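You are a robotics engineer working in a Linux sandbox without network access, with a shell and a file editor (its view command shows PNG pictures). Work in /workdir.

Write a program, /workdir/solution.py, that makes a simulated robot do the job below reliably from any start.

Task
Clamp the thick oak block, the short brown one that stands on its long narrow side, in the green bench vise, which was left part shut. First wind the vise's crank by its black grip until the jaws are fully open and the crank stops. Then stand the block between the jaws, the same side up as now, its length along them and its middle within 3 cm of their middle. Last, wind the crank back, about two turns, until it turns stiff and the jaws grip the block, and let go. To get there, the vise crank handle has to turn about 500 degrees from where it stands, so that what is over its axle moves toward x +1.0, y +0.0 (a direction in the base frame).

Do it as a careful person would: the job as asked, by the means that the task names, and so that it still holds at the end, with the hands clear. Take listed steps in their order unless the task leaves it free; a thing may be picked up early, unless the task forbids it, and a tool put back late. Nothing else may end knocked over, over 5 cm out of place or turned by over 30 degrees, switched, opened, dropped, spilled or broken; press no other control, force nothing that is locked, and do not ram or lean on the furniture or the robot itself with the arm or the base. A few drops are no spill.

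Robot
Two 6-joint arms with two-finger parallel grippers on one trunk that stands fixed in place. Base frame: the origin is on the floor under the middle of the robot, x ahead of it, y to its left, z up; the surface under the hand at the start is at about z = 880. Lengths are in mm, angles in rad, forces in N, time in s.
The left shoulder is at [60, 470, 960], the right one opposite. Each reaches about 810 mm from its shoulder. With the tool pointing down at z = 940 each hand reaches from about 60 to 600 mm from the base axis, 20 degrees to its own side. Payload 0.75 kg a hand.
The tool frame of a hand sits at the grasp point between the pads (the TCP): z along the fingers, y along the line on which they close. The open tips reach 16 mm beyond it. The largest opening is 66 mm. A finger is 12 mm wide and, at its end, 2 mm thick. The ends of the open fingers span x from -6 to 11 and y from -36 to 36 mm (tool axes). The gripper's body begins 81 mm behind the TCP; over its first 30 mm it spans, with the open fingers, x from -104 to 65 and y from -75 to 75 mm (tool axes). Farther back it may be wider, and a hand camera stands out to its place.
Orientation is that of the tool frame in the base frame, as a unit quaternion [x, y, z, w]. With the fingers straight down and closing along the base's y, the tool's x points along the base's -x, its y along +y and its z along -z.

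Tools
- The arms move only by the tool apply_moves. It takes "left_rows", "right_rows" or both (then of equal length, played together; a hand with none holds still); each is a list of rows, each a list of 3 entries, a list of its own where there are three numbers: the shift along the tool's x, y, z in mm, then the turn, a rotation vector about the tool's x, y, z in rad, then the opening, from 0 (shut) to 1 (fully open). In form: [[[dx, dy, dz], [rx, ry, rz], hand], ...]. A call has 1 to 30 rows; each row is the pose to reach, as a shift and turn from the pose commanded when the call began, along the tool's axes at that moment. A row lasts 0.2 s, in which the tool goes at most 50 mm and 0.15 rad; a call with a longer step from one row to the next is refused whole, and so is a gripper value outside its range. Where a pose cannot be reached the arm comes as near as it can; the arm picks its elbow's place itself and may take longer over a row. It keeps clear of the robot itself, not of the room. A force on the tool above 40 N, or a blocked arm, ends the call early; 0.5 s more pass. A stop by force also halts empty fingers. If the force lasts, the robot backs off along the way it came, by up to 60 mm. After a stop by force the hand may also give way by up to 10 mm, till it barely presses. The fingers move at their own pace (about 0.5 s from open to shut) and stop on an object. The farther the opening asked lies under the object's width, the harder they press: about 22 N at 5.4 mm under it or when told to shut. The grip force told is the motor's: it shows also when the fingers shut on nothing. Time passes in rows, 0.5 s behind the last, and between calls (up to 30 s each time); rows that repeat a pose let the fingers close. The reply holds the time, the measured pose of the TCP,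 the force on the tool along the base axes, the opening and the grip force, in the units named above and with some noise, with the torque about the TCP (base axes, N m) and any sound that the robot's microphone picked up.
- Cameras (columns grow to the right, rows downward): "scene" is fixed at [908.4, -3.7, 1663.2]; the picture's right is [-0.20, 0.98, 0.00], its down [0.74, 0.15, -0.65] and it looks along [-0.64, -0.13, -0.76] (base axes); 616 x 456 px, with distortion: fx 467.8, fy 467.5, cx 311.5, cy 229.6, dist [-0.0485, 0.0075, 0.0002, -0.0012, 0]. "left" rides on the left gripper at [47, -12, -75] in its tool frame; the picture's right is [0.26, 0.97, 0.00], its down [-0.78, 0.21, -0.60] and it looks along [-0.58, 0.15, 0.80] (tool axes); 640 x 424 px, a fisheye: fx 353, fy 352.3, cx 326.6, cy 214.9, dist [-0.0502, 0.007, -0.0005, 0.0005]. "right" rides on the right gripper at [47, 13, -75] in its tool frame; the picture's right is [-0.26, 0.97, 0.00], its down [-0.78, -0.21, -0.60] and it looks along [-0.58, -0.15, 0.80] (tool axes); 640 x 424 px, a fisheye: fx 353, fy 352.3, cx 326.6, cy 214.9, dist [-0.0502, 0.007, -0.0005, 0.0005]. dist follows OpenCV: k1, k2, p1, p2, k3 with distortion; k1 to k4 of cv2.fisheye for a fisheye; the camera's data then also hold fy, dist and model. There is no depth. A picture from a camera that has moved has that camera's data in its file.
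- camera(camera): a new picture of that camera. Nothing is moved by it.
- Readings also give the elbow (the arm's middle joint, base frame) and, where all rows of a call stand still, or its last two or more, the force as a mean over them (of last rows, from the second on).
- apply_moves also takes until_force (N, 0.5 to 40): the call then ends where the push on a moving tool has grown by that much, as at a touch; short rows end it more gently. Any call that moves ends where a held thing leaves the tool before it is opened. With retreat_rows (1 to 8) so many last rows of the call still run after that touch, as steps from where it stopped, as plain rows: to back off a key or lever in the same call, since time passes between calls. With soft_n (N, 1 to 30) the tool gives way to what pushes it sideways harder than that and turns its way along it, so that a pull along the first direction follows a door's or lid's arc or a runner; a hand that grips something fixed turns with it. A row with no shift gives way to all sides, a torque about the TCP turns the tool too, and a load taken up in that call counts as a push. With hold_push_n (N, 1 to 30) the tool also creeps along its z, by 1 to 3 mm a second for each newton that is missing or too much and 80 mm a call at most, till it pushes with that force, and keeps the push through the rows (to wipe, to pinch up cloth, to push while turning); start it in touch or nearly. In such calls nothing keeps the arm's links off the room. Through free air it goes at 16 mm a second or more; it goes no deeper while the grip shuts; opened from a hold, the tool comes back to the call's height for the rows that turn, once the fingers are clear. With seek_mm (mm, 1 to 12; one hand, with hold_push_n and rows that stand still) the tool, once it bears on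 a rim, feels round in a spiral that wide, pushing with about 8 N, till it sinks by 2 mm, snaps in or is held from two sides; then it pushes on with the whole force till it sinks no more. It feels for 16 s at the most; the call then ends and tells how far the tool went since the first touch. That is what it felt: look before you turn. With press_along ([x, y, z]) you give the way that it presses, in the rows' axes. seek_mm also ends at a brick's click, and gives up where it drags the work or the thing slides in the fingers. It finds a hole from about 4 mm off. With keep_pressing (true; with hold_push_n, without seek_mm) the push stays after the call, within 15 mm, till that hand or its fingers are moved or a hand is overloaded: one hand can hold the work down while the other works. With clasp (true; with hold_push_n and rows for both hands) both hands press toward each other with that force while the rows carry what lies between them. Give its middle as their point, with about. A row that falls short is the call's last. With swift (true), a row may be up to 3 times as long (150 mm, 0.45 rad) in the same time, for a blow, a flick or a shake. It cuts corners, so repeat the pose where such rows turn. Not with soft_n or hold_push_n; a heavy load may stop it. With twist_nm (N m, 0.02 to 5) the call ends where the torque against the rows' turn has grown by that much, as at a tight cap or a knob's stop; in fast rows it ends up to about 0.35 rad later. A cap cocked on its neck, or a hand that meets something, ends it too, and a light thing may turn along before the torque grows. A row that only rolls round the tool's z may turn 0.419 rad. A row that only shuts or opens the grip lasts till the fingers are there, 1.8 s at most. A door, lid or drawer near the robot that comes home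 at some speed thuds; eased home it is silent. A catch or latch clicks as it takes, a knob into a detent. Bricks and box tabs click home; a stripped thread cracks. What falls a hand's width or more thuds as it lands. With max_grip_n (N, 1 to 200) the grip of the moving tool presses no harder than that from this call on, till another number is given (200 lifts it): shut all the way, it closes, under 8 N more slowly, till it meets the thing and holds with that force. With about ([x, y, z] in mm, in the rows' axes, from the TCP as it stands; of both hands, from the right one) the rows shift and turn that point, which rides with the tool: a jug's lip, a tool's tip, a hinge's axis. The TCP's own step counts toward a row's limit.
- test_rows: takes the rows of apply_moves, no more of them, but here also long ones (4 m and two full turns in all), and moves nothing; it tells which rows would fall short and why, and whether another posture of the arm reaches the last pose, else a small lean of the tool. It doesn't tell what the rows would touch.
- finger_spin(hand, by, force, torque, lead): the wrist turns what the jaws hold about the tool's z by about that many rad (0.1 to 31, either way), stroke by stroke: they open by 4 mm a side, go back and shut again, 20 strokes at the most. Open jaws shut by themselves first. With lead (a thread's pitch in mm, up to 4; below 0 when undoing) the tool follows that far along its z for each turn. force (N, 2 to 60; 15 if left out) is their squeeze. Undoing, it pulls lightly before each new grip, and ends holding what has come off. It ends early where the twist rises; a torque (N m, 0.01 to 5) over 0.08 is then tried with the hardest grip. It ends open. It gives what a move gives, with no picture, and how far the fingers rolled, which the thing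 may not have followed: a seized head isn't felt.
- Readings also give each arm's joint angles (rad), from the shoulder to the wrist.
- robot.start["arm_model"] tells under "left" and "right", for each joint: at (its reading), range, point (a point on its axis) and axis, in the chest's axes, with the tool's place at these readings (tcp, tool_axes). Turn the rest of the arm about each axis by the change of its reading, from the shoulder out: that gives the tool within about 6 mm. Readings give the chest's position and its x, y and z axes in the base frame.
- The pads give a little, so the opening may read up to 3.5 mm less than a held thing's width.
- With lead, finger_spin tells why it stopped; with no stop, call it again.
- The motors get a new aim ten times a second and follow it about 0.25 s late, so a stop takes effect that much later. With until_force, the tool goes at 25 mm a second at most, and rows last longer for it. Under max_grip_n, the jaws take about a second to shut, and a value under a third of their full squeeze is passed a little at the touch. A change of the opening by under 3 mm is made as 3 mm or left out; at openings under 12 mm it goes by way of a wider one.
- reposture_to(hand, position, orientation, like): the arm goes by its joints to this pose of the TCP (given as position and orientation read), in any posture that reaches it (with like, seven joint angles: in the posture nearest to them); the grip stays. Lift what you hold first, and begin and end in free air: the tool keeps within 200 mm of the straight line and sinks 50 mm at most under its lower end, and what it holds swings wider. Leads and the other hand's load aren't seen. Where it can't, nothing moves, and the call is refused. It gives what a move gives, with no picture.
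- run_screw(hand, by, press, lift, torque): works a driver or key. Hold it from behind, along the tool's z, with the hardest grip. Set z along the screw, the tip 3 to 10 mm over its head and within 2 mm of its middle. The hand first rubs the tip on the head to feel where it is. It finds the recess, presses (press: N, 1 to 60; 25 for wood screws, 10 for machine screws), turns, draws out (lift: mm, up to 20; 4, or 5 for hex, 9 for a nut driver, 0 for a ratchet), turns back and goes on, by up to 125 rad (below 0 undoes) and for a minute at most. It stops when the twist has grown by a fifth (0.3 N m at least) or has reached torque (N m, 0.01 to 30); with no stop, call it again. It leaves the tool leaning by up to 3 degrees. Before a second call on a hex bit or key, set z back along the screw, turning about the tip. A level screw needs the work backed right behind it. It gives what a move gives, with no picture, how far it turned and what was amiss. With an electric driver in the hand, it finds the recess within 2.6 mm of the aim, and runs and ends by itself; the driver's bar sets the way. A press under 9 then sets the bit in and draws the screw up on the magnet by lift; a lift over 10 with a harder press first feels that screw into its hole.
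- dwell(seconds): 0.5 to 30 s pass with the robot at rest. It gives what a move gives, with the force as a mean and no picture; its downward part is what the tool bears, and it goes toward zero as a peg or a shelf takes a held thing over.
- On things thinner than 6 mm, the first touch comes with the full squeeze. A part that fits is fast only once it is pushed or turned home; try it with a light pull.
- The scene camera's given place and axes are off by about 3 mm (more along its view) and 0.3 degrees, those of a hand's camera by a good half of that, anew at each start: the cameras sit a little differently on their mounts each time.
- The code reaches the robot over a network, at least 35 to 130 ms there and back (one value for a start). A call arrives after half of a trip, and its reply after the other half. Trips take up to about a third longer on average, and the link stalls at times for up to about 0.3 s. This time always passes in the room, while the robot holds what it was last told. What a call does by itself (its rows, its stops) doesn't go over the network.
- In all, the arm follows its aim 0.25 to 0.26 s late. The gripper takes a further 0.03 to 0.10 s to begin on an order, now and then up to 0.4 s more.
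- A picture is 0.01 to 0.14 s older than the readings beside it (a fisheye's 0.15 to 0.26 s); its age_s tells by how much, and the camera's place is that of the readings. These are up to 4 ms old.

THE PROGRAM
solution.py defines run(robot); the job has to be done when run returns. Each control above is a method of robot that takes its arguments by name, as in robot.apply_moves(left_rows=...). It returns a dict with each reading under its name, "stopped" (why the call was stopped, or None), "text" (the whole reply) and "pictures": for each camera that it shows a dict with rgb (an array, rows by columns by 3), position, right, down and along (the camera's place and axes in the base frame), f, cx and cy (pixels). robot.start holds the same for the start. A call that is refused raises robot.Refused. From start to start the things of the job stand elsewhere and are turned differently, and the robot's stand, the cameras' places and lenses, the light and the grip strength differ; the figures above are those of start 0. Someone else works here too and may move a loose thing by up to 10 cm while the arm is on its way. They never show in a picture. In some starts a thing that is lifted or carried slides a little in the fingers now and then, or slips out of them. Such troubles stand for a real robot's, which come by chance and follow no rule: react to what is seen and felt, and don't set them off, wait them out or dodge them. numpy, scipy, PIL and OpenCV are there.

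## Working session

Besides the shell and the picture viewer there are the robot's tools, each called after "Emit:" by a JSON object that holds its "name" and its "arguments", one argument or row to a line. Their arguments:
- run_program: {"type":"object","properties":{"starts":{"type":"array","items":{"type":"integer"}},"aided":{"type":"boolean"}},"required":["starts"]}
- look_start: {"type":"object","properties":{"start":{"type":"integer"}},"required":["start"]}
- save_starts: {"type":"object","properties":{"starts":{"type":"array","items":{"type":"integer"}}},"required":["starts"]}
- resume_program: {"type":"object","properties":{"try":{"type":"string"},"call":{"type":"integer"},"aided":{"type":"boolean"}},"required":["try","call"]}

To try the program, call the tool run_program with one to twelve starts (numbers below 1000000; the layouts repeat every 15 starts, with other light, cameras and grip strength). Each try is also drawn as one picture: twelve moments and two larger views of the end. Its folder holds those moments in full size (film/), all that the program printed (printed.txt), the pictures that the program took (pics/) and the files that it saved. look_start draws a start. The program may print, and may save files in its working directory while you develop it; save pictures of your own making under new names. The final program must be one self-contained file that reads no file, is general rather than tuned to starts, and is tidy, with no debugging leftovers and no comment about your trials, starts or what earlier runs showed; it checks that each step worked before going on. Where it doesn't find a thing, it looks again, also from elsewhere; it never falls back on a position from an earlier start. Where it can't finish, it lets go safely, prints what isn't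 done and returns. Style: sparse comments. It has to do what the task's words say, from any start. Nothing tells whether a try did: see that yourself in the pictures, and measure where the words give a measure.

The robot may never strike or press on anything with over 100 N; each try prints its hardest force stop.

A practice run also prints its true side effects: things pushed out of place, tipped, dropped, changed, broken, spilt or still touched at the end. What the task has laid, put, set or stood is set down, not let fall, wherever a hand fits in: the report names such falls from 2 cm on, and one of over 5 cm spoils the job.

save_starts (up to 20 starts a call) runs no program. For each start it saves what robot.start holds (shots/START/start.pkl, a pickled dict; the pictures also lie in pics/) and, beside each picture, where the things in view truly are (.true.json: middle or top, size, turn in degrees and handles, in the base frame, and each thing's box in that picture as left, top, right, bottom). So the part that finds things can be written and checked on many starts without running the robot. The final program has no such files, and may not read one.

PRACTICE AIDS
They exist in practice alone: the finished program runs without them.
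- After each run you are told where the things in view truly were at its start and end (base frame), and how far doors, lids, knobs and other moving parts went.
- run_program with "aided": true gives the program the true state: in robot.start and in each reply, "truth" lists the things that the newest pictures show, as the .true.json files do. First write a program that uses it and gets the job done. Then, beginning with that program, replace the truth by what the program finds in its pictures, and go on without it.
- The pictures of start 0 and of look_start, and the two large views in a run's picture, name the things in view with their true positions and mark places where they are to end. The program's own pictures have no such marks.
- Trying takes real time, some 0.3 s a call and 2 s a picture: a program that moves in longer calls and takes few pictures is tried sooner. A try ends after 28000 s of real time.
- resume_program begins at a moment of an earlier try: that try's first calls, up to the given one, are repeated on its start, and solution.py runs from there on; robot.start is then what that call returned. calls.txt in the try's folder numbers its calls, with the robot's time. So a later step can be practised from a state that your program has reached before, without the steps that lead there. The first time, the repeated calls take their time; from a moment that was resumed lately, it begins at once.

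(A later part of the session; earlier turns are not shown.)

```bash
cd /workdir/dev; ls; wc -l p*.py; cat build.sh; cat lg.sh
```

```text
a.txt
b.txt
build.sh
c.txt
cal.py
closeups.pkl
col.py
common.py
dbg.py
dims.pkl
dv.py
e1.py
e2.py
e3.py
e4.py
e5.py
e6.py
ed.py
edges.pkl
kin.py
lg.sh
mont.py
mot.py
o000_left.jpg
o000_right.jpg
o000_scene.jpg
p0_head.py
p1_shape.py
p2_view.py
p3_find.py
p4_arm.py
p5_crank.py
p6_block.py
p8_job.py
rect.py
t1.py
t10.py
t11.py
t12.py
t13.py
t14.py
t15.py
t16.py
t17.py
t18.py
t19.py
t2.py
t20.py
t21.py
t22.py
t23.py
t24.py
t25.py
t26.py
t27.py
t28.py
t29.py
t3.py
t30.py
t31.py
t32.py
t33.py
t34.py
t35.py
t36.py
t37.py
t38.py
t39.py
t4.py
t40.py
t41.py
t42.py
t43.py
t5.py
t6.py
t7.py
t8.py
t9.py
x1.py
x10.py
x11.py
x12.py
x2.py
x3.py
x4.py
x5.py
x6.py
x7.py
x8.py
x9.py
   63 p0_head.py
  137 p1_shape.py
  217 p2_view.py
   77 p3_find.py
  278 p4_arm.py
  227 p5_crank.py
  358 p6_block.py
  158 p8_job.py
 1515 total
#!/bin/bash
cd /workdir/dev
if [ "$1" = final ]; then cat p[0-9]_*.py | grep -v '# DBG$' > ../solution.py
else cat p[0-9]_*.py dbg.py $1 > ../solution.py; fi
python3 -m py_compile ../solution.py && wc -l ../solution.py; rm -rf ../__pycache__
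#!/bin/bash
# short digest of the logs of a run
for d in /workdir/runs/$1_*; do echo "== $(basename $d)"; grep -E '^(seated|fold|INSERT|PICK|PUT|standing|post False|SOUND|WOUND|SLIP)|REPLY|FAILED|NO ROUTE|NOT THERE|refused' $d/log.txt | sed -E "s/REPLY \['stopped in row [0-9]+ \([a-z]+ hand\): (the force on the tool passed its limit)?/STOP/; s/\(the readings.*//; s/np.float64//g" | cut -c1-110 | tr '\n' '|'; echo; done
```

```bash
cd /workdir/dev; cat p0_head.py p1_shape.py p2_view.py
```

```text
"""Open the bench vise by its crank, stand the oak block between the jaws and clamp it."""
from collections import namedtuple
from contextlib import suppress
from itertools import chain, groupby, islice, product

import cv2
import numpy as np
from scipy.spatial.transform import Rotation

BENCH = 880.0
EYE = np.eye(3)
UP = EYE[2]
rad = np.radians


def rot(v):
    return cv2.Rodrigues(np.asarray(v, float))[0]


def rotvec(m):
    return Rotation.from_matrix(m).as_rotvec()


def norm(v):
    return np.linalg.norm(v, axis=-1)


def unit(v):
    return v / np.maximum(norm(v), 1e-9)[..., None]


def grid(xs, ys, z=0.0):
    return np.array([(x, y, z) for x in xs for y in ys], float)


class Pose:
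    def __init__(self, p, R=EYE):
        self.p, self.R = np.array(p, float), np.array(R, float)

    def __call__(self, x):
        return np.asarray(x, float) @ self.R.T + self.p

    def __mul__(self, other):
        return Pose(self(other.p), self.R @ other.R)

    def inv(self):
        return Pose(-self.p @ self.R, self.R.T)

    def shifted(self, d):
        return Pose(self.p + d, self.R)

    def gap(self, other):
        return norm(self.p - other.p), norm(rotvec(self.R.T @ other.R))

    @property
    def yaw(self):
        return np.arctan2(self.R[1, 0] - self.R[0, 1], self.R[0, 0] + self.R[1, 1])


def upright(x, y, z, yaw):
    return Pose([x, y, z], rot(UP * yaw))


# ---------------------------------------------------------------- shapes

OTHER, GREEN, BLACK, OAK = range(4)
Box = namedtuple("Box", "lo hi r kind link", defaults=(0,))
Rod = namedtuple("Rod", "a b r kind link", defaults=(0,))

# Vise frame: on the bench under the middle of the open jaws, x toward the crank, z up.
# The crank's angle counts from the open stop, where the grip stands over the axle.
LEAD = 6.0 / (2 * np.pi)
AXLE_Z, CRANK_R, GRIP_X = 60.0, 80.0, 185.0
SLIDE_Z, JAW_Z = 80.0, 135.0
BLOCK = np.array([140.0, 38.0, 85.0])


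def slab(x0, x1, half, z0, z1, r=0, kind=OTHER, link=0):
    return Box(np.array([x0, -half, z0], float), np.array([x1, half, z1], float), r, kind, link)


BENCH_SHAPE = [slab(-1500, 95, 1500, -45, 0)]
IN_JAWS = [slab(-22, 16, BLOCK[0] / 2, SLIDE_Z, SLIDE_Z + BLOCK[2])]


def crank_point(angle, x=GRIP_X, r=CRANK_R):
    return np.array([x - LEAD * angle, r * np.sin(angle), AXLE_Z + r * np.cos(angle)])


def vise_shape(angle):
    """Base, body, anvil, fixed jaw, slide, moving jaw, spindle, crank bar and grip."""
    dx = -LEAD * angle
    return [
        slab(-161, 10, 75.5, 0, 13, 3, GREEN), slab(-153, -27, 40, 13, 84, 5, GREEN),
        slab(-149.5, -81, 34.7, 85, 98.5),
        slab(-70, -29.5, 60, 86, 134.5, 6, GREEN), slab(-29.7, -25.3, 59.7, 104.5, 134),
        slab(-27, 35, 20, 41, 79),
        slab(25.3 + dx, 29.7 + dx, 59.7, 104.5, 134, 0, OTHER, 1), slab(29 + dx, 65 + dx, 60, 86, 134.5, 6, GREEN, 1),
        slab(35 + dx, 87.5 + dx, 28, 30, 89, 8, GREEN, 1),
        Rod(crank_point(angle, 85.5, 0), crank_point(angle, 168.8, 0), 13, OTHER, 1),
        Rod(crank_point(angle, 158.2, -60), crank_point(angle, 158.2, 88), 5, OTHER, 2),
        Rod(crank_point(angle, 159), crank_point(angle, 204), 10, BLACK, 2),
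    ]


def block_shape(_=0.0):
    return [Box(-BLOCK / 2, BLOCK / 2, 0, OAK)]


def cast(parts, eye, rays):
    """Distance at which each ray enters each part (inf where it misses)."""
    out = np.full((len(parts), len(rays)), np.inf)
    rays = np.where(np.abs(rays) < 1e-9, 1e-9, rays)
    for i, part in enumerate(parts):
        if isinstance(part, Box):
            t0, t1 = (part.lo + 0.2 * part.r - eye) / rays, (part.hi - 0.2 * part.r - eye) / rays
            near, far = np.minimum(t0, t1).max(1), np.maximum(t0, t1).min(1)
        else:
            axis, o = unit(part.b - part.a), eye - part.a
            along = rays @ axis + 1e-12
            d, e = rays - np.outer(along, axis), o - (o @ axis) * axis
            a, b = (d * d).sum(1) + 1e-12, d @ e
            disc = b * b - a * (e @ e - part.r ** 2)
            root = np.sqrt(np.maximum(disc, 0))
            t0, t1 = -(o @ axis) / along, (norm(part.b - part.a) - o @ axis) / along
            near = np.maximum((-b - root) / a, np.minimum(t0, t1))
            far = np.where(disc > 0, np.minimum((-b + root) / a, np.maximum(t0, t1)), -np.inf)
        hit = (near < far) & (far > 0)
        out[i, hit] = near[hit]
    return out


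def contours(part, eye, pitch):
    """Yields points, tangents and outward normals of a part's edges, and whether they bound it."""
    def run(a, b):
        n = int(np.clip(norm(unit(b - eye) - unit(a - eye)) / pitch, 1, 40))
        return a + np.outer((np.arange(n) + 0.5) / n, b - a), np.tile(unit(b - a), (n, 1))

    if isinstance(part, Rod):
        P, T = run(part.a, part.b)
        axis, side = T[0], unit(np.cross(T[0], part.a - eye))
        if norm(np.cross(axis, part.a - eye)) > 1.5 * part.r:
            for s in (side, -side):
                yield P + part.r * s, T, np.tile(s, (len(P), 1)), True
        for centre, face in ((part.a, -axis), (part.b, axis)):
            n = int(np.clip(6.3 * part.r / (pitch * norm(centre - eye)), 6, 48))
            w = np.arange(n)[:, None] * 2 * np.pi / n
            N = np.cos(w) * side + np.sin(w) * np.cross(axis, side)
            P = centre + part.r * N
            away = (((eye - P) * N).sum(1) < 0) == ((eye - centre) @ face > 0)
            yield P[away], np.cross(axis, N)[away], unit(N + face)[away], True
        return
    lo, hi = part.lo + part.r, part.hi - part.r
    for k in range(3):
        i, j = (k + 1) % 3, (k + 2) % 3
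        for si, sj in ((-1, -1), (-1, 1), (1, -1), (1, 1)):
            a = lo.copy()
            a[i], a[j] = (hi if si > 0 else lo)[i], (hi if sj > 0 else lo)[j]
            faces = int((eye - a)[i] * si > part.r) + int((eye - a)[j] * sj > part.r)
            if faces == 1 or (faces == 2 and part.r == 0):
                P, T = run(a, a + EYE[k] * (hi - lo)[k])
                n = unit(np.cross(EYE[k], a - eye))
                n *= np.sign(n[i] * si + n[j] * sj) or 1
                yield P + part.r * n, T, np.tile(n, (len(P), 1)), faces == 1


Outline = namedtuple("Outline", "P T N kind link part piece")


def outline(parts, pose, view, blockers=(), spacing=5.0):
    """The edge points of a shape that a camera sees, in the shape's frame."""
    eye = pose.inv()(view.pose.p)
    found = [(P, T, N, np.full(len(P), i), np.full(len(P), bounds))
             for i, part in enumerate(parts) for P, T, N, bounds in contours(part, eye, spacing / view.f[0])]
    P, T, N, own, bounds = map(np.concatenate, zip(*found))
    piece = np.repeat(np.arange(len(found)), [len(item[0]) for item in found])
    reach, index = norm(P - eye), np.arange(len(P))
    rays = unit(P + N * np.maximum(0.6, 1.5 * reach / view.f[0])[:, None] - eye)
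    hits, direct = cast(parts, eye, rays), cast(parts, eye, unit(P - N * 0.6 - eye))
    hits[own, index] = direct[own, index] = np.inf
    keep = (direct.min(0) > reach - 1) & (hits.min(0) > reach - 6)
    for shape, place in blockers:
        keep &= cast(shape, place.inv()(view.pose.p), rays @ (place.R.T @ pose.R).T).min(0) > reach
    kinds = np.array([part.kind for part in parts])
    behind = np.where(np.isfinite(hits.min(0)), kinds[hits.argmin(0)], -1)
    keep &= ~((behind == GREEN) & (kinds[own] == GREEN))
    flip = bounds & (behind == GREEN) & (kinds[own] == OTHER)
    kind = np.where(flip, GREEN, np.where(bounds, kinds[own], OTHER))
    N = np.where(flip[:, None], -N, N)
    link = np.array([part.link for part in parts])[own]
    return Outline(*(a[keep] for a in (P, T, N, kind, link, own, piece)))


def cover(edge, evidence):
    """Evidence summed so that every edge counts alike and no strong one stands in for a missing one."""
    member = edge.piece[:, None] == np.unique(edge.piece)
    member = member[:, member.sum(0) > 1]
    return (np.minimum(evidence @ (member / member.sum(0)), 0.5) - 0.2).sum(-1)


# ---------------------------------------------------------------- pictures

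# Where the open fingers stand in the left hand's picture, as angles from its axis.
FINGERS = ([(-.295, -.3), (-.295, -.2), (-.6, .52), (-.65, .62), (-1, .62), (-1, -.23), (-.76, -.21)],
           [(.32, -.15), (.77, .15), (1, .15), (1, .62), (.35, .62), (.27, -.065)])
BINS = 16


def ramp(x, lo, hi):
    return np.clip((x - lo) / (hi - lo), 0, 1)


def sample(image, xy):
    flat = xy.reshape(len(xy), -1, 2).astype(np.float32)
    return cv2.remap(image, flat, None, cv2.INTER_LINEAR).reshape(xy.shape[:-1] + image.shape[2:])


class View:
    def __init__(self, picture, camera):
        self.camera, self.rgb = camera, picture["rgb"]
        axes = np.array([picture["right"], picture["down"], picture["along"]], float).T
        self.pose = Pose(picture["position"], Rotation.from_matrix(axes).as_matrix())
        self.f = np.array([picture["f"], picture.get("fy", picture["f"])])
        self.c = np.array([picture["cx"], picture["cy"]])
        self.dist = np.pad(np.array(picture.get("dist", []), float), (0, 5))
        self.fisheye = picture.get("model") == "fisheye"

        image = cv2.GaussianBlur(self.rgb.astype(np.float32), (0, 0), 0.9)
        self.tone = 20 * np.sqrt(image + 12)
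        r, g, b = np.moveaxis(np.log(cv2.GaussianBlur(image, (0, 0), 0.8) + 8), 2, 0)
        green = ramp(g - r, 0.04, 0.16) * ramp(g - b, -0.25, -0.12) * ramp(g - b, 0.45, 0.3)
        black = ramp(image.mean(2), 160, 70)
        wood = ramp(r - g, 0.02, 0.08) * ramp(r - b, 0.08, 0.2) * ramp(r, 3.3, 3.8)
        self.colour = np.dstack([np.ones_like(r), green, black, wood]).astype(np.float32)

        free = np.ones(r.shape, np.uint8)
        if camera != "scene":
            mirror = np.array([1 if camera == "left" else -1, 1])
            for finger in FINGERS:
                cv2.fillPoly(free, [(np.array(finger) * mirror * self.f + self.c).astype(np.int32)], 0)
            rows, cols = np.indices(r.shape)
            free[np.hypot((cols - self.c[0]) / self.f[0], (rows - self.c[1]) / self.f[1]) > 1.02] = 0
        self.free = cv2.erode(free, np.ones((7, 7)), borderValue=0).astype(np.float32)
        self.maps = {}

    def project(self, X):
        x, y, z = np.moveaxis(self.pose.inv()(X), -1, 0)
        k = self.dist
        if self.fisheye:
            r = np.hypot(x, y) + 1e-9
            t = np.arctan2(r, z)
            s = t * (1 + t * t * (k[0] + t * t * (k[1] + t * t * k[2]))) / r
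            return np.stack([x * s, y * s], -1) * self.f + self.c
        z = np.maximum(z, 1.0)
        a, b = x / z, y / z
        q = np.minimum(a * a + b * b, 2.0)
        s = 1 + q * (k[0] + q * (k[1] + q * k[4]))
        return np.stack([a * s + 2 * k[2] * a * b + k[3] * (q + 2 * a * a),
                         b * s + k[2] * (q + 2 * b * b) + 2 * k[3] * a * b], -1) * self.f + self.c

    def lookup(self, image, xy, *lead):
        col = np.clip(xy[..., 0] + 0.5, 0, image.shape[-1] - 1).astype(int)
        row = np.clip(xy[..., 1] + 0.5, 0, image.shape[-2] - 1).astype(int)
        return image[(*lead, row, col)]

    def normals(self, edge, pose):
        xy = self.project(pose(edge.P))
        t = unit(self.project(pose(edge.P + 0.2 * edge.T)) - xy)
        n = np.stack([-t[:, 1], t[:, 0]], -1)
        out = self.project(pose(edge.P + 0.2 * edge.N)) - xy
        return xy, n * np.where((n * out).sum(1) < 0, -1, 1)[:, None]

    @staticmethod
    def evidence(across, along, inside, outside, kind):
        """How much a colour step looks like the edge of a thing of this kind."""
        step = across / (across + 5.0) * across ** 2 / (across ** 2 + 2 * along ** 2 + 1e-3)
        trust = np.choose(kind, [0.55, 1.0, 1.0, 1.0])
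        return step * trust * inside * (1 - np.choose(kind, [0.0, 1.0, 0.4, 0.0]) * outside)

    def edge_maps(self, slack):
        """Edge evidence by kind and direction, spread by slack pixels."""
        if slack not in self.maps:
            gx, gy = (cv2.Sobel(self.tone, -1, *d) / 8 for d in ((1, 0), (0, 1)))
            xx, xy, yy = (cv2.blur((a * b).sum(2), (2, 2)) for a, b in ((gx, gx), (gx, gy), (gy, gy)))
            maps = np.zeros((4, BINS) + xx.shape, np.float32)
            disc = cv2.getStructuringElement(cv2.MORPH_ELLIPSE, (slack + 1, slack + 1))
            for k in range(BINS):
                c, s = float(np.cos(k * 2 * np.pi / BINS)), float(np.sin(k * 2 * np.pi / BINS))
                across = np.maximum(c * c * xx + 2 * c * s * xy + s * s * yy, 0)
                across, along = np.sqrt(across), np.sqrt(np.maximum(xx + yy - across, 0))
                inside, outside = (np.roll(self.colour, (round(d * s), round(d * c)), (0, 1)) for d in (3, -3))
                for kind in range(4):
                    e = self.evidence(across, along, inside[..., kind], outside[..., kind], kind)
                    e = cv2.GaussianBlur(cv2.dilate(e.astype(np.float32), disc), (0, 0), slack / 2)
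                    maps[kind, k] = np.where(self.free, e, 0.18)
            self.maps[slack] = maps
        return self.maps[slack]

    def rough(self, edge, pose, points, slack):
        """Evidence at each point of many placings (rows of points) of one outline."""
        n = self.normals(edge, pose)[1]
        bins = np.round(np.arctan2(n[:, 1], n[:, 0]) * BINS / (2 * np.pi)).astype(int) % BINS
        return self.lookup(self.edge_maps(slack), self.project(points), edge.kind, bins)

    def profiles(self, xy, n, kind, span):
        """Edge peaks along each normal: their offsets and their evidence."""
        s = np.arange(-span - 3, span + 4.0)
        line = xy[:, None] + s[:, None] * n[:, None]
        t = np.stack([-n[:, 1], n[:, 0]], -1)[:, None] * 1.5
        left, mid, right = (sample(self.tone, line + d * t) for d in (-1, 0, 1))
        mean = (left + mid + right) / 3
        g = norm(mean[:, 2:] - mean[:, :-2]) / 2
        before, across, after = g[:, 1:-3], g[:, 2:-2], g[:, 3:-1]
        along = norm(right - left)[:, 3:-3] / 3
        colour = sample(self.colour, line)[np.arange(len(xy)), :, kind]
        e = self.evidence(across, along, colour[:, :-6], colour[:, 6:], kind[:, None])
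        e *= (across >= before) & (across > after) & (sample(self.free, line)[:, 3:-3] > 0.9)
        fine = 0.5 * (before - after) / np.minimum(before - 2 * across + after, -1e-6)
        return s[3:-3] + np.clip(fine, -0.5, 0.5), e


# ---------------------------------------------------------------- fitting shapes to pictures

Fit = namedtuple("Fit", "pose angle score match cover count spread")


def freedoms(pose, shift=(0, 0, 0), tilt=(0, 0, 0), about=None, crank=0.0):
    """Standard deviations (mm, degrees; the pose's axes) as columns of turn, shift and crank angle."""
    lever = np.zeros(3) if about is None else pose.p - about
    cols = [np.r_[0, 0, 0, axis * s, 0] for axis, s in zip(pose.R.T, shift) if s]
    cols += [np.r_[axis, np.cross(axis, lever), 0] * rad(s) for axis, s in zip(pose.R.T, tilt) if s]
    cols += [np.r_[np.zeros(6), rad(crank)]] if crank else []
    return np.array(cols).T


def varied(pose, angle, step):
    return Pose(pose.p + step[3:6], rot(step[:3]) @ pose.R), angle + step[6]


def crank_rates(edge):
    swing = np.cross([-1.0, 0, 0], edge.P - UP * AXLE_Z) * (edge.link == 2)[:, None]
    return swing - np.outer(edge.link > 0, EYE[0]) * LEAD


def refine(view, shape, pose0, angle0, S, x, blockers=(), widths=(7, 4, 2.5, 1.5, 1.0)):
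    """Draws a shape's outline onto the picture's edges, holding it to its prior (pose0, angle0, S)."""
    x, info = x.copy(), np.eye(len(x))
    for width in widths:
        pose, angle = varied(pose0, angle0, S @ x)
        edge = outline(shape(angle), pose, view, blockers)
        xy, n = view.normals(edge, pose)
        seen = view.lookup(view.free, xy) > 0
        if seen.sum() < 12:
            return Fit(pose, angle, -1.0, 0.0, 0.0, 0, S)
        edge, xy, n = Outline(*(a[seen] for a in edge)), xy[seen], n[seen]
        offsets, e = view.profiles(xy, n, edge.kind, int(3 * width + 2))
        X = pose(edge.P)
        G = np.stack([((view.project(X + 0.1 * d) - xy) * n).sum(1) * 10 for d in EYE], 1)
        J = np.column_stack([np.cross(X - pose.p, G), G, (crank_rates(edge) @ pose.R.T * G).sum(1)]) @ S
        dx = np.zeros_like(x)
        for _ in range(5):
            w = e ** 2 * np.exp(-0.5 * ((offsets - (J @ dx)[:, None]) / width) ** 2)
            total = w.sum(1)
            aim = (w * offsets).sum(1) / (total + 1e-9)
            weight = total / (total + 0.08) * 0.3 / width ** 2
            info = np.eye(len(x)) + J.T @ (J * weight[:, None])
            dx = np.linalg.solve(info, J.T @ (weight * aim) - x)
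        x += dx
    match = (e * np.exp(-0.5 * ((offsets - (J @ dx)[:, None]) / 1.3) ** 2)).max(1)
    spread = S @ np.linalg.cholesky(np.linalg.inv(info))
    score = (match - 0.12).sum() - 0.5 * x @ x
    return Fit(*varied(pose0, angle0, S @ x), score, match.mean(), cover(edge, match), len(match), spread)


def search(view, shape, pose, angle, S, blockers=(), draws=4000, keep=5):
    """Best fit of a shape near a guess: random placings are scored, the best ones refined."""
    edge = outline(shape(angle), pose, view, blockers, spacing=9.0)
    if len(edge.P) < 6:
        return Fit(pose, angle, -1.0, 0.0, 0.0, 0, S)
    rng = np.random.default_rng(0)
    rates = crank_rates(edge)

    def scores(xs, slack):
        steps = xs @ S.T
        local = edge.P + steps[:, 6, None, None] * rates
        turns = Rotation.from_rotvec(steps[:, :3]).as_matrix() @ pose.R
        points = local @ turns.transpose(0, 2, 1) + (pose.p + steps[:, 3:6])[:, None]
        return (view.rough(edge, pose, points, slack) - 0.18).sum(1) - 0.25 * (xs * xs).sum(1)

    slack = 4 if view.camera == "scene" else 8
    xs = rng.normal(size=(draws, S.shape[1]))
    xs = xs[np.argsort(-scores(xs, slack))[:24]]
    for scale in (0.35, 0.2, 0.12):
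        tries = xs[:, None] + scale * rng.normal(size=(len(xs), 50, len(xs[0]))) * (np.arange(50) > 0)[:, None]
        got = scores(tries.reshape(-1, len(xs[0])), slack).reshape(len(xs), 50)
        xs, best = tries[np.arange(len(xs)), got.argmax(1)], got.max(1)
    starts, marks = [np.zeros(S.shape[1])], []
    for x in xs[np.argsort(-best)]:
        mark = view.project(varied(pose, angle, S @ x)[0](edge.P))
        if len(marks) < keep and all(norm(mark - m).mean() > slack for m in marks):
            marks.append(mark)
            starts.append(x)
    return max((refine(view, shape, pose, angle, S, x, blockers) for x in starts), key=lambda fit: fit.score)


def crank_support(view, pose, angle):
    """Edge evidence for the crank's bar and grip at this angle."""
    parts = vise_shape(angle)
    edge = outline(parts[-2:], pose, view, [(parts[:-2] + BENCH_SHAPE, pose)])
    xy, n = view.normals(edge, pose)
    use = view.lookup(view.free, xy) > 0
    if use.sum() < 8:
        return 0.0
    offsets, e = view.profiles(xy[use], n[use], np.full(use.sum(), OTHER), 5)
    return ((e * np.exp(-0.5 * (offsets / 2.0) ** 2)).max(1) - 0.12).sum()
```

```bash
cd /workdir/dev; cat p3_find.py p4_arm.py
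```

```text
BLOCK_POINTS = np.vstack([grid(np.linspace(-70, 70, 8), (-19, 19), z) for z in (-42.5, -14, 14, 42.5)])
STANDING, LYING = Pose(UP * BLOCK[2] / 2), Pose(UP * BLOCK[1] / 2, rot([np.pi / 2, 0, 0]))


def best_places(view, shape, angle, poses, offsets):
    """For each pose of a shape, the best of the given offsets."""
    places = []
    for pose in poses:
        edge = outline(shape(angle), pose, view, spacing=7.0)
        edge = Outline(*(a[edge.link < 2] for a in edge))
        got = view.rough(edge, pose, pose(edge.P) + offsets[:, None], 4 if view.camera == "scene" else 8)
        got = cover(edge, got) if shape is block_shape else (got - 0.18).sum(1)
        places.append((got.max(), pose.shifted(offsets[got.argmax()])))
    return places


def spaced(places, count, apart, turn=0.3):
    kept = []
    for _, pose in sorted(places, key=lambda place: -place[0]):
        if all(pose.gap(other)[0] > apart or pose.gap(other)[1] > turn for other in kept):
            kept.append(pose)
            if len(kept) == count:
                break
    return kept


def loose(view, pose, shift, yaw, crank=0.0):
    """Freedoms of a thing on the bench, with the camera's own error added."""
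    own = freedoms(Pose(pose.p), (shift, shift, 0), (0, 0, yaw), crank=crank)
    error = (2.5, 0.3) if view.camera == "scene" else (6.0, 3.0)
    return merged(own, freedoms(pose, [error[0]] * 3, [error[1]] * 3, view.pose.p))


def merged(*sets):
    axes, sizes, _ = np.linalg.svd(np.hstack(sets), full_matrices=False)
    return (axes * sizes)[:, sizes > 1e-7]


def find_vise(view, angle, blockers):
    """The vise anywhere in a picture."""
    spots = grid(range(100, 1000, 20), range(-900, 900, 20), BENCH + 60)
    body = spots[:, None] + grid(range(-60, 61, 20), range(-60, 61, 20))
    green = view.lookup(view.colour[..., GREEN] * view.free, view.project(body)).mean(1)
    offsets = grid(range(-54, 55, 6), range(-54, 55, 6))
    places = []
    for spot in spaced([(g, Pose(p)) for g, p in zip(green, spots) if g > 0.12], 3, 130):
        poses = [upright(*spot.p, yaw) * Pose([55, 0, -60]) for yaw in rad(np.arange(0, 360, 9))]
        places += best_places(view, vise_shape, angle, poses, offsets)
    fits = [search(view, vise_shape, pose, angle, loose(view, pose, 8, 5), blockers, 500, 2)
            for pose in spaced(places, 5, 25)]
    return max(fits, key=lambda fit: fit.score, default=None)


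def woodiness(view, pose, blockers):
    """The share of the block's visible part that has the colour of wood."""
    points = pose(0.8 * BLOCK_POINTS)
    xy, rays = view.project(points), unit(points - view.pose.p)
    seen = view.lookup(view.free, xy) > 0
    for shape, at in blockers:
        seen &= cast(shape, at.inv()(view.pose.p), rays @ at.R).min(0) > norm(points - view.pose.p)
    return np.mean(view.lookup(view.colour[..., OAK], xy[seen]) > 0.5) if seen.any() else 0.0


def find_block(view, vise, blockers, rest, centre, radius):
    """Fits of the block, standing or lying, on this part of the bench."""
    tiles = grid(range(200, 950, 90), range(-810, 811, 90), BENCH)
    offsets = grid(range(-45, 45, 5), range(-45, 45, 5))
    wood = view.lookup(view.colour[..., OAK] * view.free, view.project(tiles[:, None] + offsets + rest.p)).mean(1)
    places = []
    for tile in tiles[(wood > 0.1) & (vise.inv()(tiles)[:, 0] < 140) & (norm((tiles - centre)[:, :2]) < radius)]:
        poses = [upright(*tile, yaw) * rest for yaw in rad(np.arange(0, 180, 10))]
        places += best_places(view, block_shape, 0.0, poses, offsets)
    fits = [search(view, block_shape, pose, 0.0, loose(view, pose, 6, 5), blockers, 300, 1)
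            for pose in spaced(places, 30, 20)]
    return [fit for fit in fits if fit.count > 20 and woodiness(view, fit.pose, blockers) > 0.65]


# ---------------------------------------------------------------- arms

class Unfinished(Exception):
    pass


ORIGIN = Pose([0, 0, 0])
WRIST = np.array([0, 0, -200.0])
TRUNK = [slab(-245, 180, 605, 700, 835), Rod(np.array([-205.0, 0, 835]), np.array([-205.0, 0, 1600]), 40, OTHER)], ORIGIN
HAND_BODY = [slab(-104, -25, 30, -135, -81), slab(-30, 30, 75, -135, -65), slab(25, 68, 35, -95, -62),
             slab(-24, 24, 50, -65, -25), slab(-12, 14, 34, -25, 16)]
HAND_POINTS = np.vstack([grid((-6, 11), (-36, 36), 16), grid((-25, 22), (-55, 55), -40), grid((-60,), (-30, 30), -135)]
                        + [grid((-28, 28), (-75, 0, 75), z) for z in (-65, -100)]
                        + [grid((65,), (-35, 0, 35), z) for z in (-62, -95)]
                        + [grid((-104,), (-30, 0, 30), z) for z in (-85, -120)]
                        + [grid((-35, 35), (-35, 35), z) for z in (-160, -215)])
SHOULDER, ELBOW = np.eye(6)[1:3]


def distance(points, things):
    """Least distance of the points from a list of (shape, pose)."""
    least = np.inf
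    for shape, pose in things:
        local = pose.inv()(points)
        for part in shape:
            if isinstance(part, Box):
                over = np.maximum(part.lo - local, local - part.hi)
                d = norm(np.maximum(over, 0)) + np.minimum(over.max(1), 0)
            else:
                span = part.b - part.a
                share = np.clip((local - part.a) @ span / (span @ span), 0, 1)
                d = norm(local - part.a - np.outer(share, span)) - part.r
            least = min(least, d.min())
    return least


def swing(a, b, axis):
    return np.arctan2(cross(a, b) @ axis, a @ b - (a @ axis) * (b @ axis))


def cross(a, b):
    return np.array([a[1] * b[2] - a[2] * b[1], a[2] * b[0] - a[0] * b[2], a[0] * b[1] - a[1] * b[0]])


def wrap(angle):
    return (angle + np.pi) % (2 * np.pi) - np.pi


def leaning(tilt):
    """Tool axes with the fingers down and leaning toward +x."""
    return rot([0, np.pi - rad(tilt), 0])


def line(start, goal, step):
    turn = rotvec(start.R.T @ goal.R)
    n = max(1, int(np.ceil(max(norm(goal.p - start.p) / step, norm(turn) / 0.13))))
    return [Pose(start.p + (goal.p - start.p) * i / n, start.R @ rot(turn * i / n)) for i in range(1, n + 1)]


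def joined(stops, step):
    return [pose for a, b in zip(stops, stops[1:]) for pose in line(a, b, step)]


def legs(stops, step=0.025):
    """Postures evenly spaced between the given ones."""
    return [q for a, b in zip(stops, stops[1:]) for q in np.linspace(a, b, int(np.abs(b - a).max() / step) + 2)[1:]]


class Arm:
    JOINTS = [0, 1, 3, 4, 5, 6]

    def __init__(self, robot, side):
        self.robot, self.side = robot, side
        model = robot.start["arm_model"][side]
        chest = Pose(robot.start["chest position"], np.array(robot.start["chest axes"]).T)
        self.limits = np.array(model["range"])[self.JOINTS]
        self.points = chest(np.array(model["point"])[self.JOINTS])
        self.axes = unit(np.array(model["axis"])[self.JOINTS] @ chest.R.T)
        self.tool = chest * Pose(model["tcp"], Rotation.from_matrix(np.array(model["tool_axes"]).T).as_matrix())
        self.tool, self.points, self.axes = self.chain(-np.array(model["at"])[self.JOINTS])
        self.shoulder = self.points[1]
        self.read(robot.start)
        self.aim, self.opening = self.pose, 1.0
        self.lens = View(robot.start["pictures"][side], side)
        self.mount = self.lens.pose = self.pose.inv() * self.lens.pose

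    def chain(self, q):
        frame, points, axes = ORIGIN, [], []
        for point, axis, angle in zip(self.points, self.axes, q):
            points.append(frame(point))
            axes.append(frame.R @ axis)
            turn = rot(axis * angle)
            frame = frame * Pose(point - turn @ point, turn)
        return frame * self.tool, np.array(points), np.array(axes)

    def at(self, q):
        return self.chain(q)[0]

    def solve(self, pose, bend=1):
        """Joint angles for a pose, elbow up and the wrist bent to the given side; stretched if out of reach."""
        a, (_, shoulder, elbow, _, wrist, _) = self.axes, self.points
        turn = pose.R @ self.tool.R.T
        target = pose.p + turn @ (wrist - self.tool.p) - shoulder
        upper, lower = elbow - shoulder, wrist - elbow
        cosine = (target @ target - upper @ upper - lower @ lower) / (2 * norm(upper) * norm(lower))
        q0 = swing(cross(a[1], UP), target, a[0])
        q2 = np.arccos(np.clip(cosine, -1, 1)) - swing(upper, lower, a[2])
        q1 = swing(upper + rot(a[2] * q2) @ lower, rot(-a[0] * q0) @ target, a[1])
        rest = (rot(a[0] * q0) @ rot(a[1] * q1) @ rot(a[2] * q2)).T @ turn
        q4 = bend * np.arccos(np.clip(a[3] @ rest @ a[5] * np.sign(a[3] @ a[5]), -1, 1))
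        q3 = swing(rot(a[4] * q4) @ a[5], rest @ a[5], a[3])
        q5 = swing(a[4], (rot(a[3] * q3) @ rot(a[4] * q4)).T @ rest @ a[4], a[5])
        return np.array([q0, q1, q2, q3, q4, q5])

    def near(self, pose):
        """Joint angles for a pose in the arm's present kind of posture."""
        return self.q + wrap(self.solve(pose, 1 if self.q[4] > 0 else -1) - self.q)

    def drawn_in(self, pose, elbow):
        """The pose, shifted toward the shoulder until the elbow is bent this much."""
        inward = unit((self.shoulder - pose(WRIST)) * [1, 1, 0])
        options = (pose.shifted(d * inward) for d in range(0, 150, 2))
        return next((option for option in options if self.solve(option)[2] >= elbow), pose)

    def ease(self, q):
        """Margin (rad) of a posture from joint limits, a straight elbow and a straight wrist."""
        return min((q - self.limits[:, 0]).min(), (self.limits[:, 1] - q).min(), 0.6 * (q[2] - 0.22), abs(q[4]) - 0.2)

    def ease_along(self, poses, bend=1):
        postures = [self.solve(pose, bend) for pose in poses]
        least = min(map(self.ease, postures))
        return least if least < 0 or np.abs(np.diff(postures, axis=0)).max(initial=0) < 0.7 else -1.0

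    def room(self, q, things):
        """Distance of the hand and forearm from the things and from the robot itself."""
        pose, points, _ = self.chain(q)
        forearm = points[2] + np.outer([0, 0.25, 0.5, 0.75], points[4] - points[2])
        hand = pose(HAND_POINTS)
        return min(distance(np.vstack([hand, forearm - 35 * UP, forearm + 35 * UP]), [TRUNK, *things]),
                   distance(hand, [(self.links(pose, points)[:2], ORIGIN)]))

    def shows(self, q, points):
        """The share of the points that the hand's camera has in view beside the open fingers."""
        return self.lens.lookup(self.lens.free, self.lens.project(self.at(q).inv()(points))).mean()

    def links(self, pose, points):
        ends = [self.shoulder - 130 * UP, self.shoulder, points[2], points[4], pose([0, 0, -120])]
        return [Rod(a, b, r, OTHER) for a, b, r in zip(ends, ends[1:], (55, 45, 40, 40))]

    def solids(self, q=None):
        pose, points, _ = self.chain(self.q if q is None else q)
        return [(self.links(pose, points), ORIGIN), (HAND_BODY, pose)]

    def read(self, reply):
        name = self.side + "_"
        self.pose = Pose(reply[name + "position"], Rotation.from_quat(reply[name + "orientation"]).as_matrix())
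        self.q = np.array(reply[name + "joint angles"])[self.JOINTS]
        self.force = np.array(reply[name + "ft_force"])
        self.width = reply[name + "width"]

    def play(self, poses, opening=None):
        """Runs through the poses, one a row. False if a stop cut that short."""
        if opening is not None:
            self.opening = opening
        poses = joined([self.aim, *poses], 48.0)
        for i in range(0, len(poses), 30):
            part, back = poses[i:i + 30], self.aim.inv()
            rows = [[(back * pose).p.tolist(), rotvec((back * pose).R).tolist(), self.opening] for pose in part]
            reply = self.robot.apply_moves(**{self.side + "_rows": rows})
            self.read(reply)
            self.aim = self.pose if reply["stopped"] else part[-1]
            DBG_REPLY(self, reply)  # DBG
            if reply["stopped"]:
                return False
        return True

    def through(self, goals, step=30.0, opening=None):
        return self.play(joined([self.aim, *goals], step) + goals[-1:], opening)

    def follow(self, postures, step=45.0):
        poses, marks = [self.at(q) for q in postures], [self.aim]
        for pose, after in zip(poses, poses[1:]):
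            if marks[-1].gap(after)[0] > 0.9 * step or marks[-1].gap(after)[1] > 0.125:
                marks.append(pose)
        return self.through(marks[1:] + poses[-1:], step)

    def fingers(self, opening):
        return any(self.play([self.aim] * 4, opening) for _ in range(3))

    def reach(self, goal, within=2.0, step=20.0, straight=True, stops=0):
        """Brings the reading to the goal. The command leads by what each soft, sticking joint needs."""
        end, before, extra, width = self.near(goal), None, np.zeros(6), self.width
        for _ in range(7 + stops):
            off, turn = self.pose.gap(goal)
            if off < within and turn < 0.01 * within:
                break
            now = self.near(self.pose)
            if before is not None:
                stuck = (np.abs(now - before) < 0.3 * np.abs(end - before)) & ((end - now) * (end - before) > 0)
                extra = np.clip(2 * extra + end - now, -0.008, 0.008) * stuck
            path = [self.near(pose) for pose in line(self.pose, goal, 10.0)] if straight else legs([now, end], 0.01)
            path = np.array(path) + self.near(self.aim) - now + extra
            path[:, 2] = np.maximum(path[:, 2], 0.28)
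            lead, before = self.at(path[-1]).p - goal.p, now
            if norm(lead) > 70 or lead[2] < -25:
                break
            if not self.follow(path, step):
                stops, before = stops - 1, None
                if stops < 0 or self.width < width - 10:
                    return False
        if self.pose.gap(goal)[0] > within: LOG("  reach off", self.side, self.pose.p - goal.p, "lead", self.aim.p - self.pose.p)  # DBG
        return self.pose.gap(goal)[0] < within + 4

    def fold(self, elbow):
        """Bends a stretched elbow and lifts the hand a little.

        Drawing straight in would add the friction of shoulder and elbow up to a stop by force,
        so the hand rises by the shoulder alone and comes down by the elbow alone.
        """
        start, by = self.near(self.aim), max(elbow - self.q[2], 0)
        top = start - (by / 2 + 0.09) * SHOULDER
        path = legs([start, top - 0.035 * (SHOULDER + ELBOW), top, top + by * ELBOW], 0.01)
        wrists = [self.at(q)(WRIST) - self.at(start)(WRIST) for q in path]
        return self.follow([self.near(self.aim.shifted(shift)) for shift in wrists], 15.0)

    def route(self, end, things):
        """Postures from here to the given one that keep clear of the things; None if none are found."""
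        def clear(path, rate):
            return all(self.room(q, things) > min(40.0, ends[0] + rate * norm(q - start), ends[1] + rate * norm(q - end))
                       for q in path[::3])

        def lifted(q, height):
            return [self.solve(self.drawn_in(self.at(q).shifted(height * UP), 0.5), np.sign(q[4]))] if height else []

        start, rng = self.q, np.random.default_rng(0)
        ends = self.room(start, things) - 8, self.room(end, things) - 8
        options = [[]] + [lifted(start, a) + lifted(end, b)
                          for h in (60, 120, 200) for a, b in ((h, 0), (0, h), (h, h))]
        middle = (start + end) / 2 + [0, -0.3, -0.2, 0, 0, 0]
        options += [[middle + rng.normal(size=6) * (0.1 + i / 250)] for i in range(150)]
        options += [lifted(start, 100) + stops + lifted(end, 100) for stops in options[10::2]]
        for rate, stops in product((60, 25), options):
            if all(self.ease(q) > 0 for q in stops) and clear(legs([start, *stops, end]), rate):
                return legs([start, *stops, end])
        return None

    def reposture(self, q):
        pose = self.at(q)
        try:
            reply = self.robot.reposture_to(hand=self.side, position=pose.p.tolist(), like=np.insert(q, 2, 0).tolist(),
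                                            orientation=Rotation.from_matrix(pose.R).as_quat().tolist())
        except self.robot.Refused:
            LOG("reposture refused", q, self.q)  # DBG
            return False
        self.read(reply)
        self.aim = self.pose if reply["stopped"] else pose
        LOG("reposture", q, self.q, reply["stopped"])  # DBG
        return not reply["stopped"]

    def travel(self, end, things):
        """Goes to a posture through free air, by the joints where the wrist is straight. True on arrival."""
        for _ in range(4):
            path = None if end is None or self.ease(end) < 0 else self.route(end, things)
            if path is None:
                LOG(self.side, "NO ROUTE", self.q, end)  # DBG
                return False
            parts = [(straight, list(part)) for straight, part in groupby(path, key=lambda q: abs(q[4]) < 0.2)]
            went = all(self.reposture(part[-1]) if straight else self.follow(part) for straight, part in parts)
            if went and np.abs(self.q - end).max() < 0.3:
                return True
            LOG(self.side, "NOT THERE", self.q, end)  # DBG
            if went:
                return self.reposture(end)
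            if self.q[2] > 1.3:
                break
        return False
```

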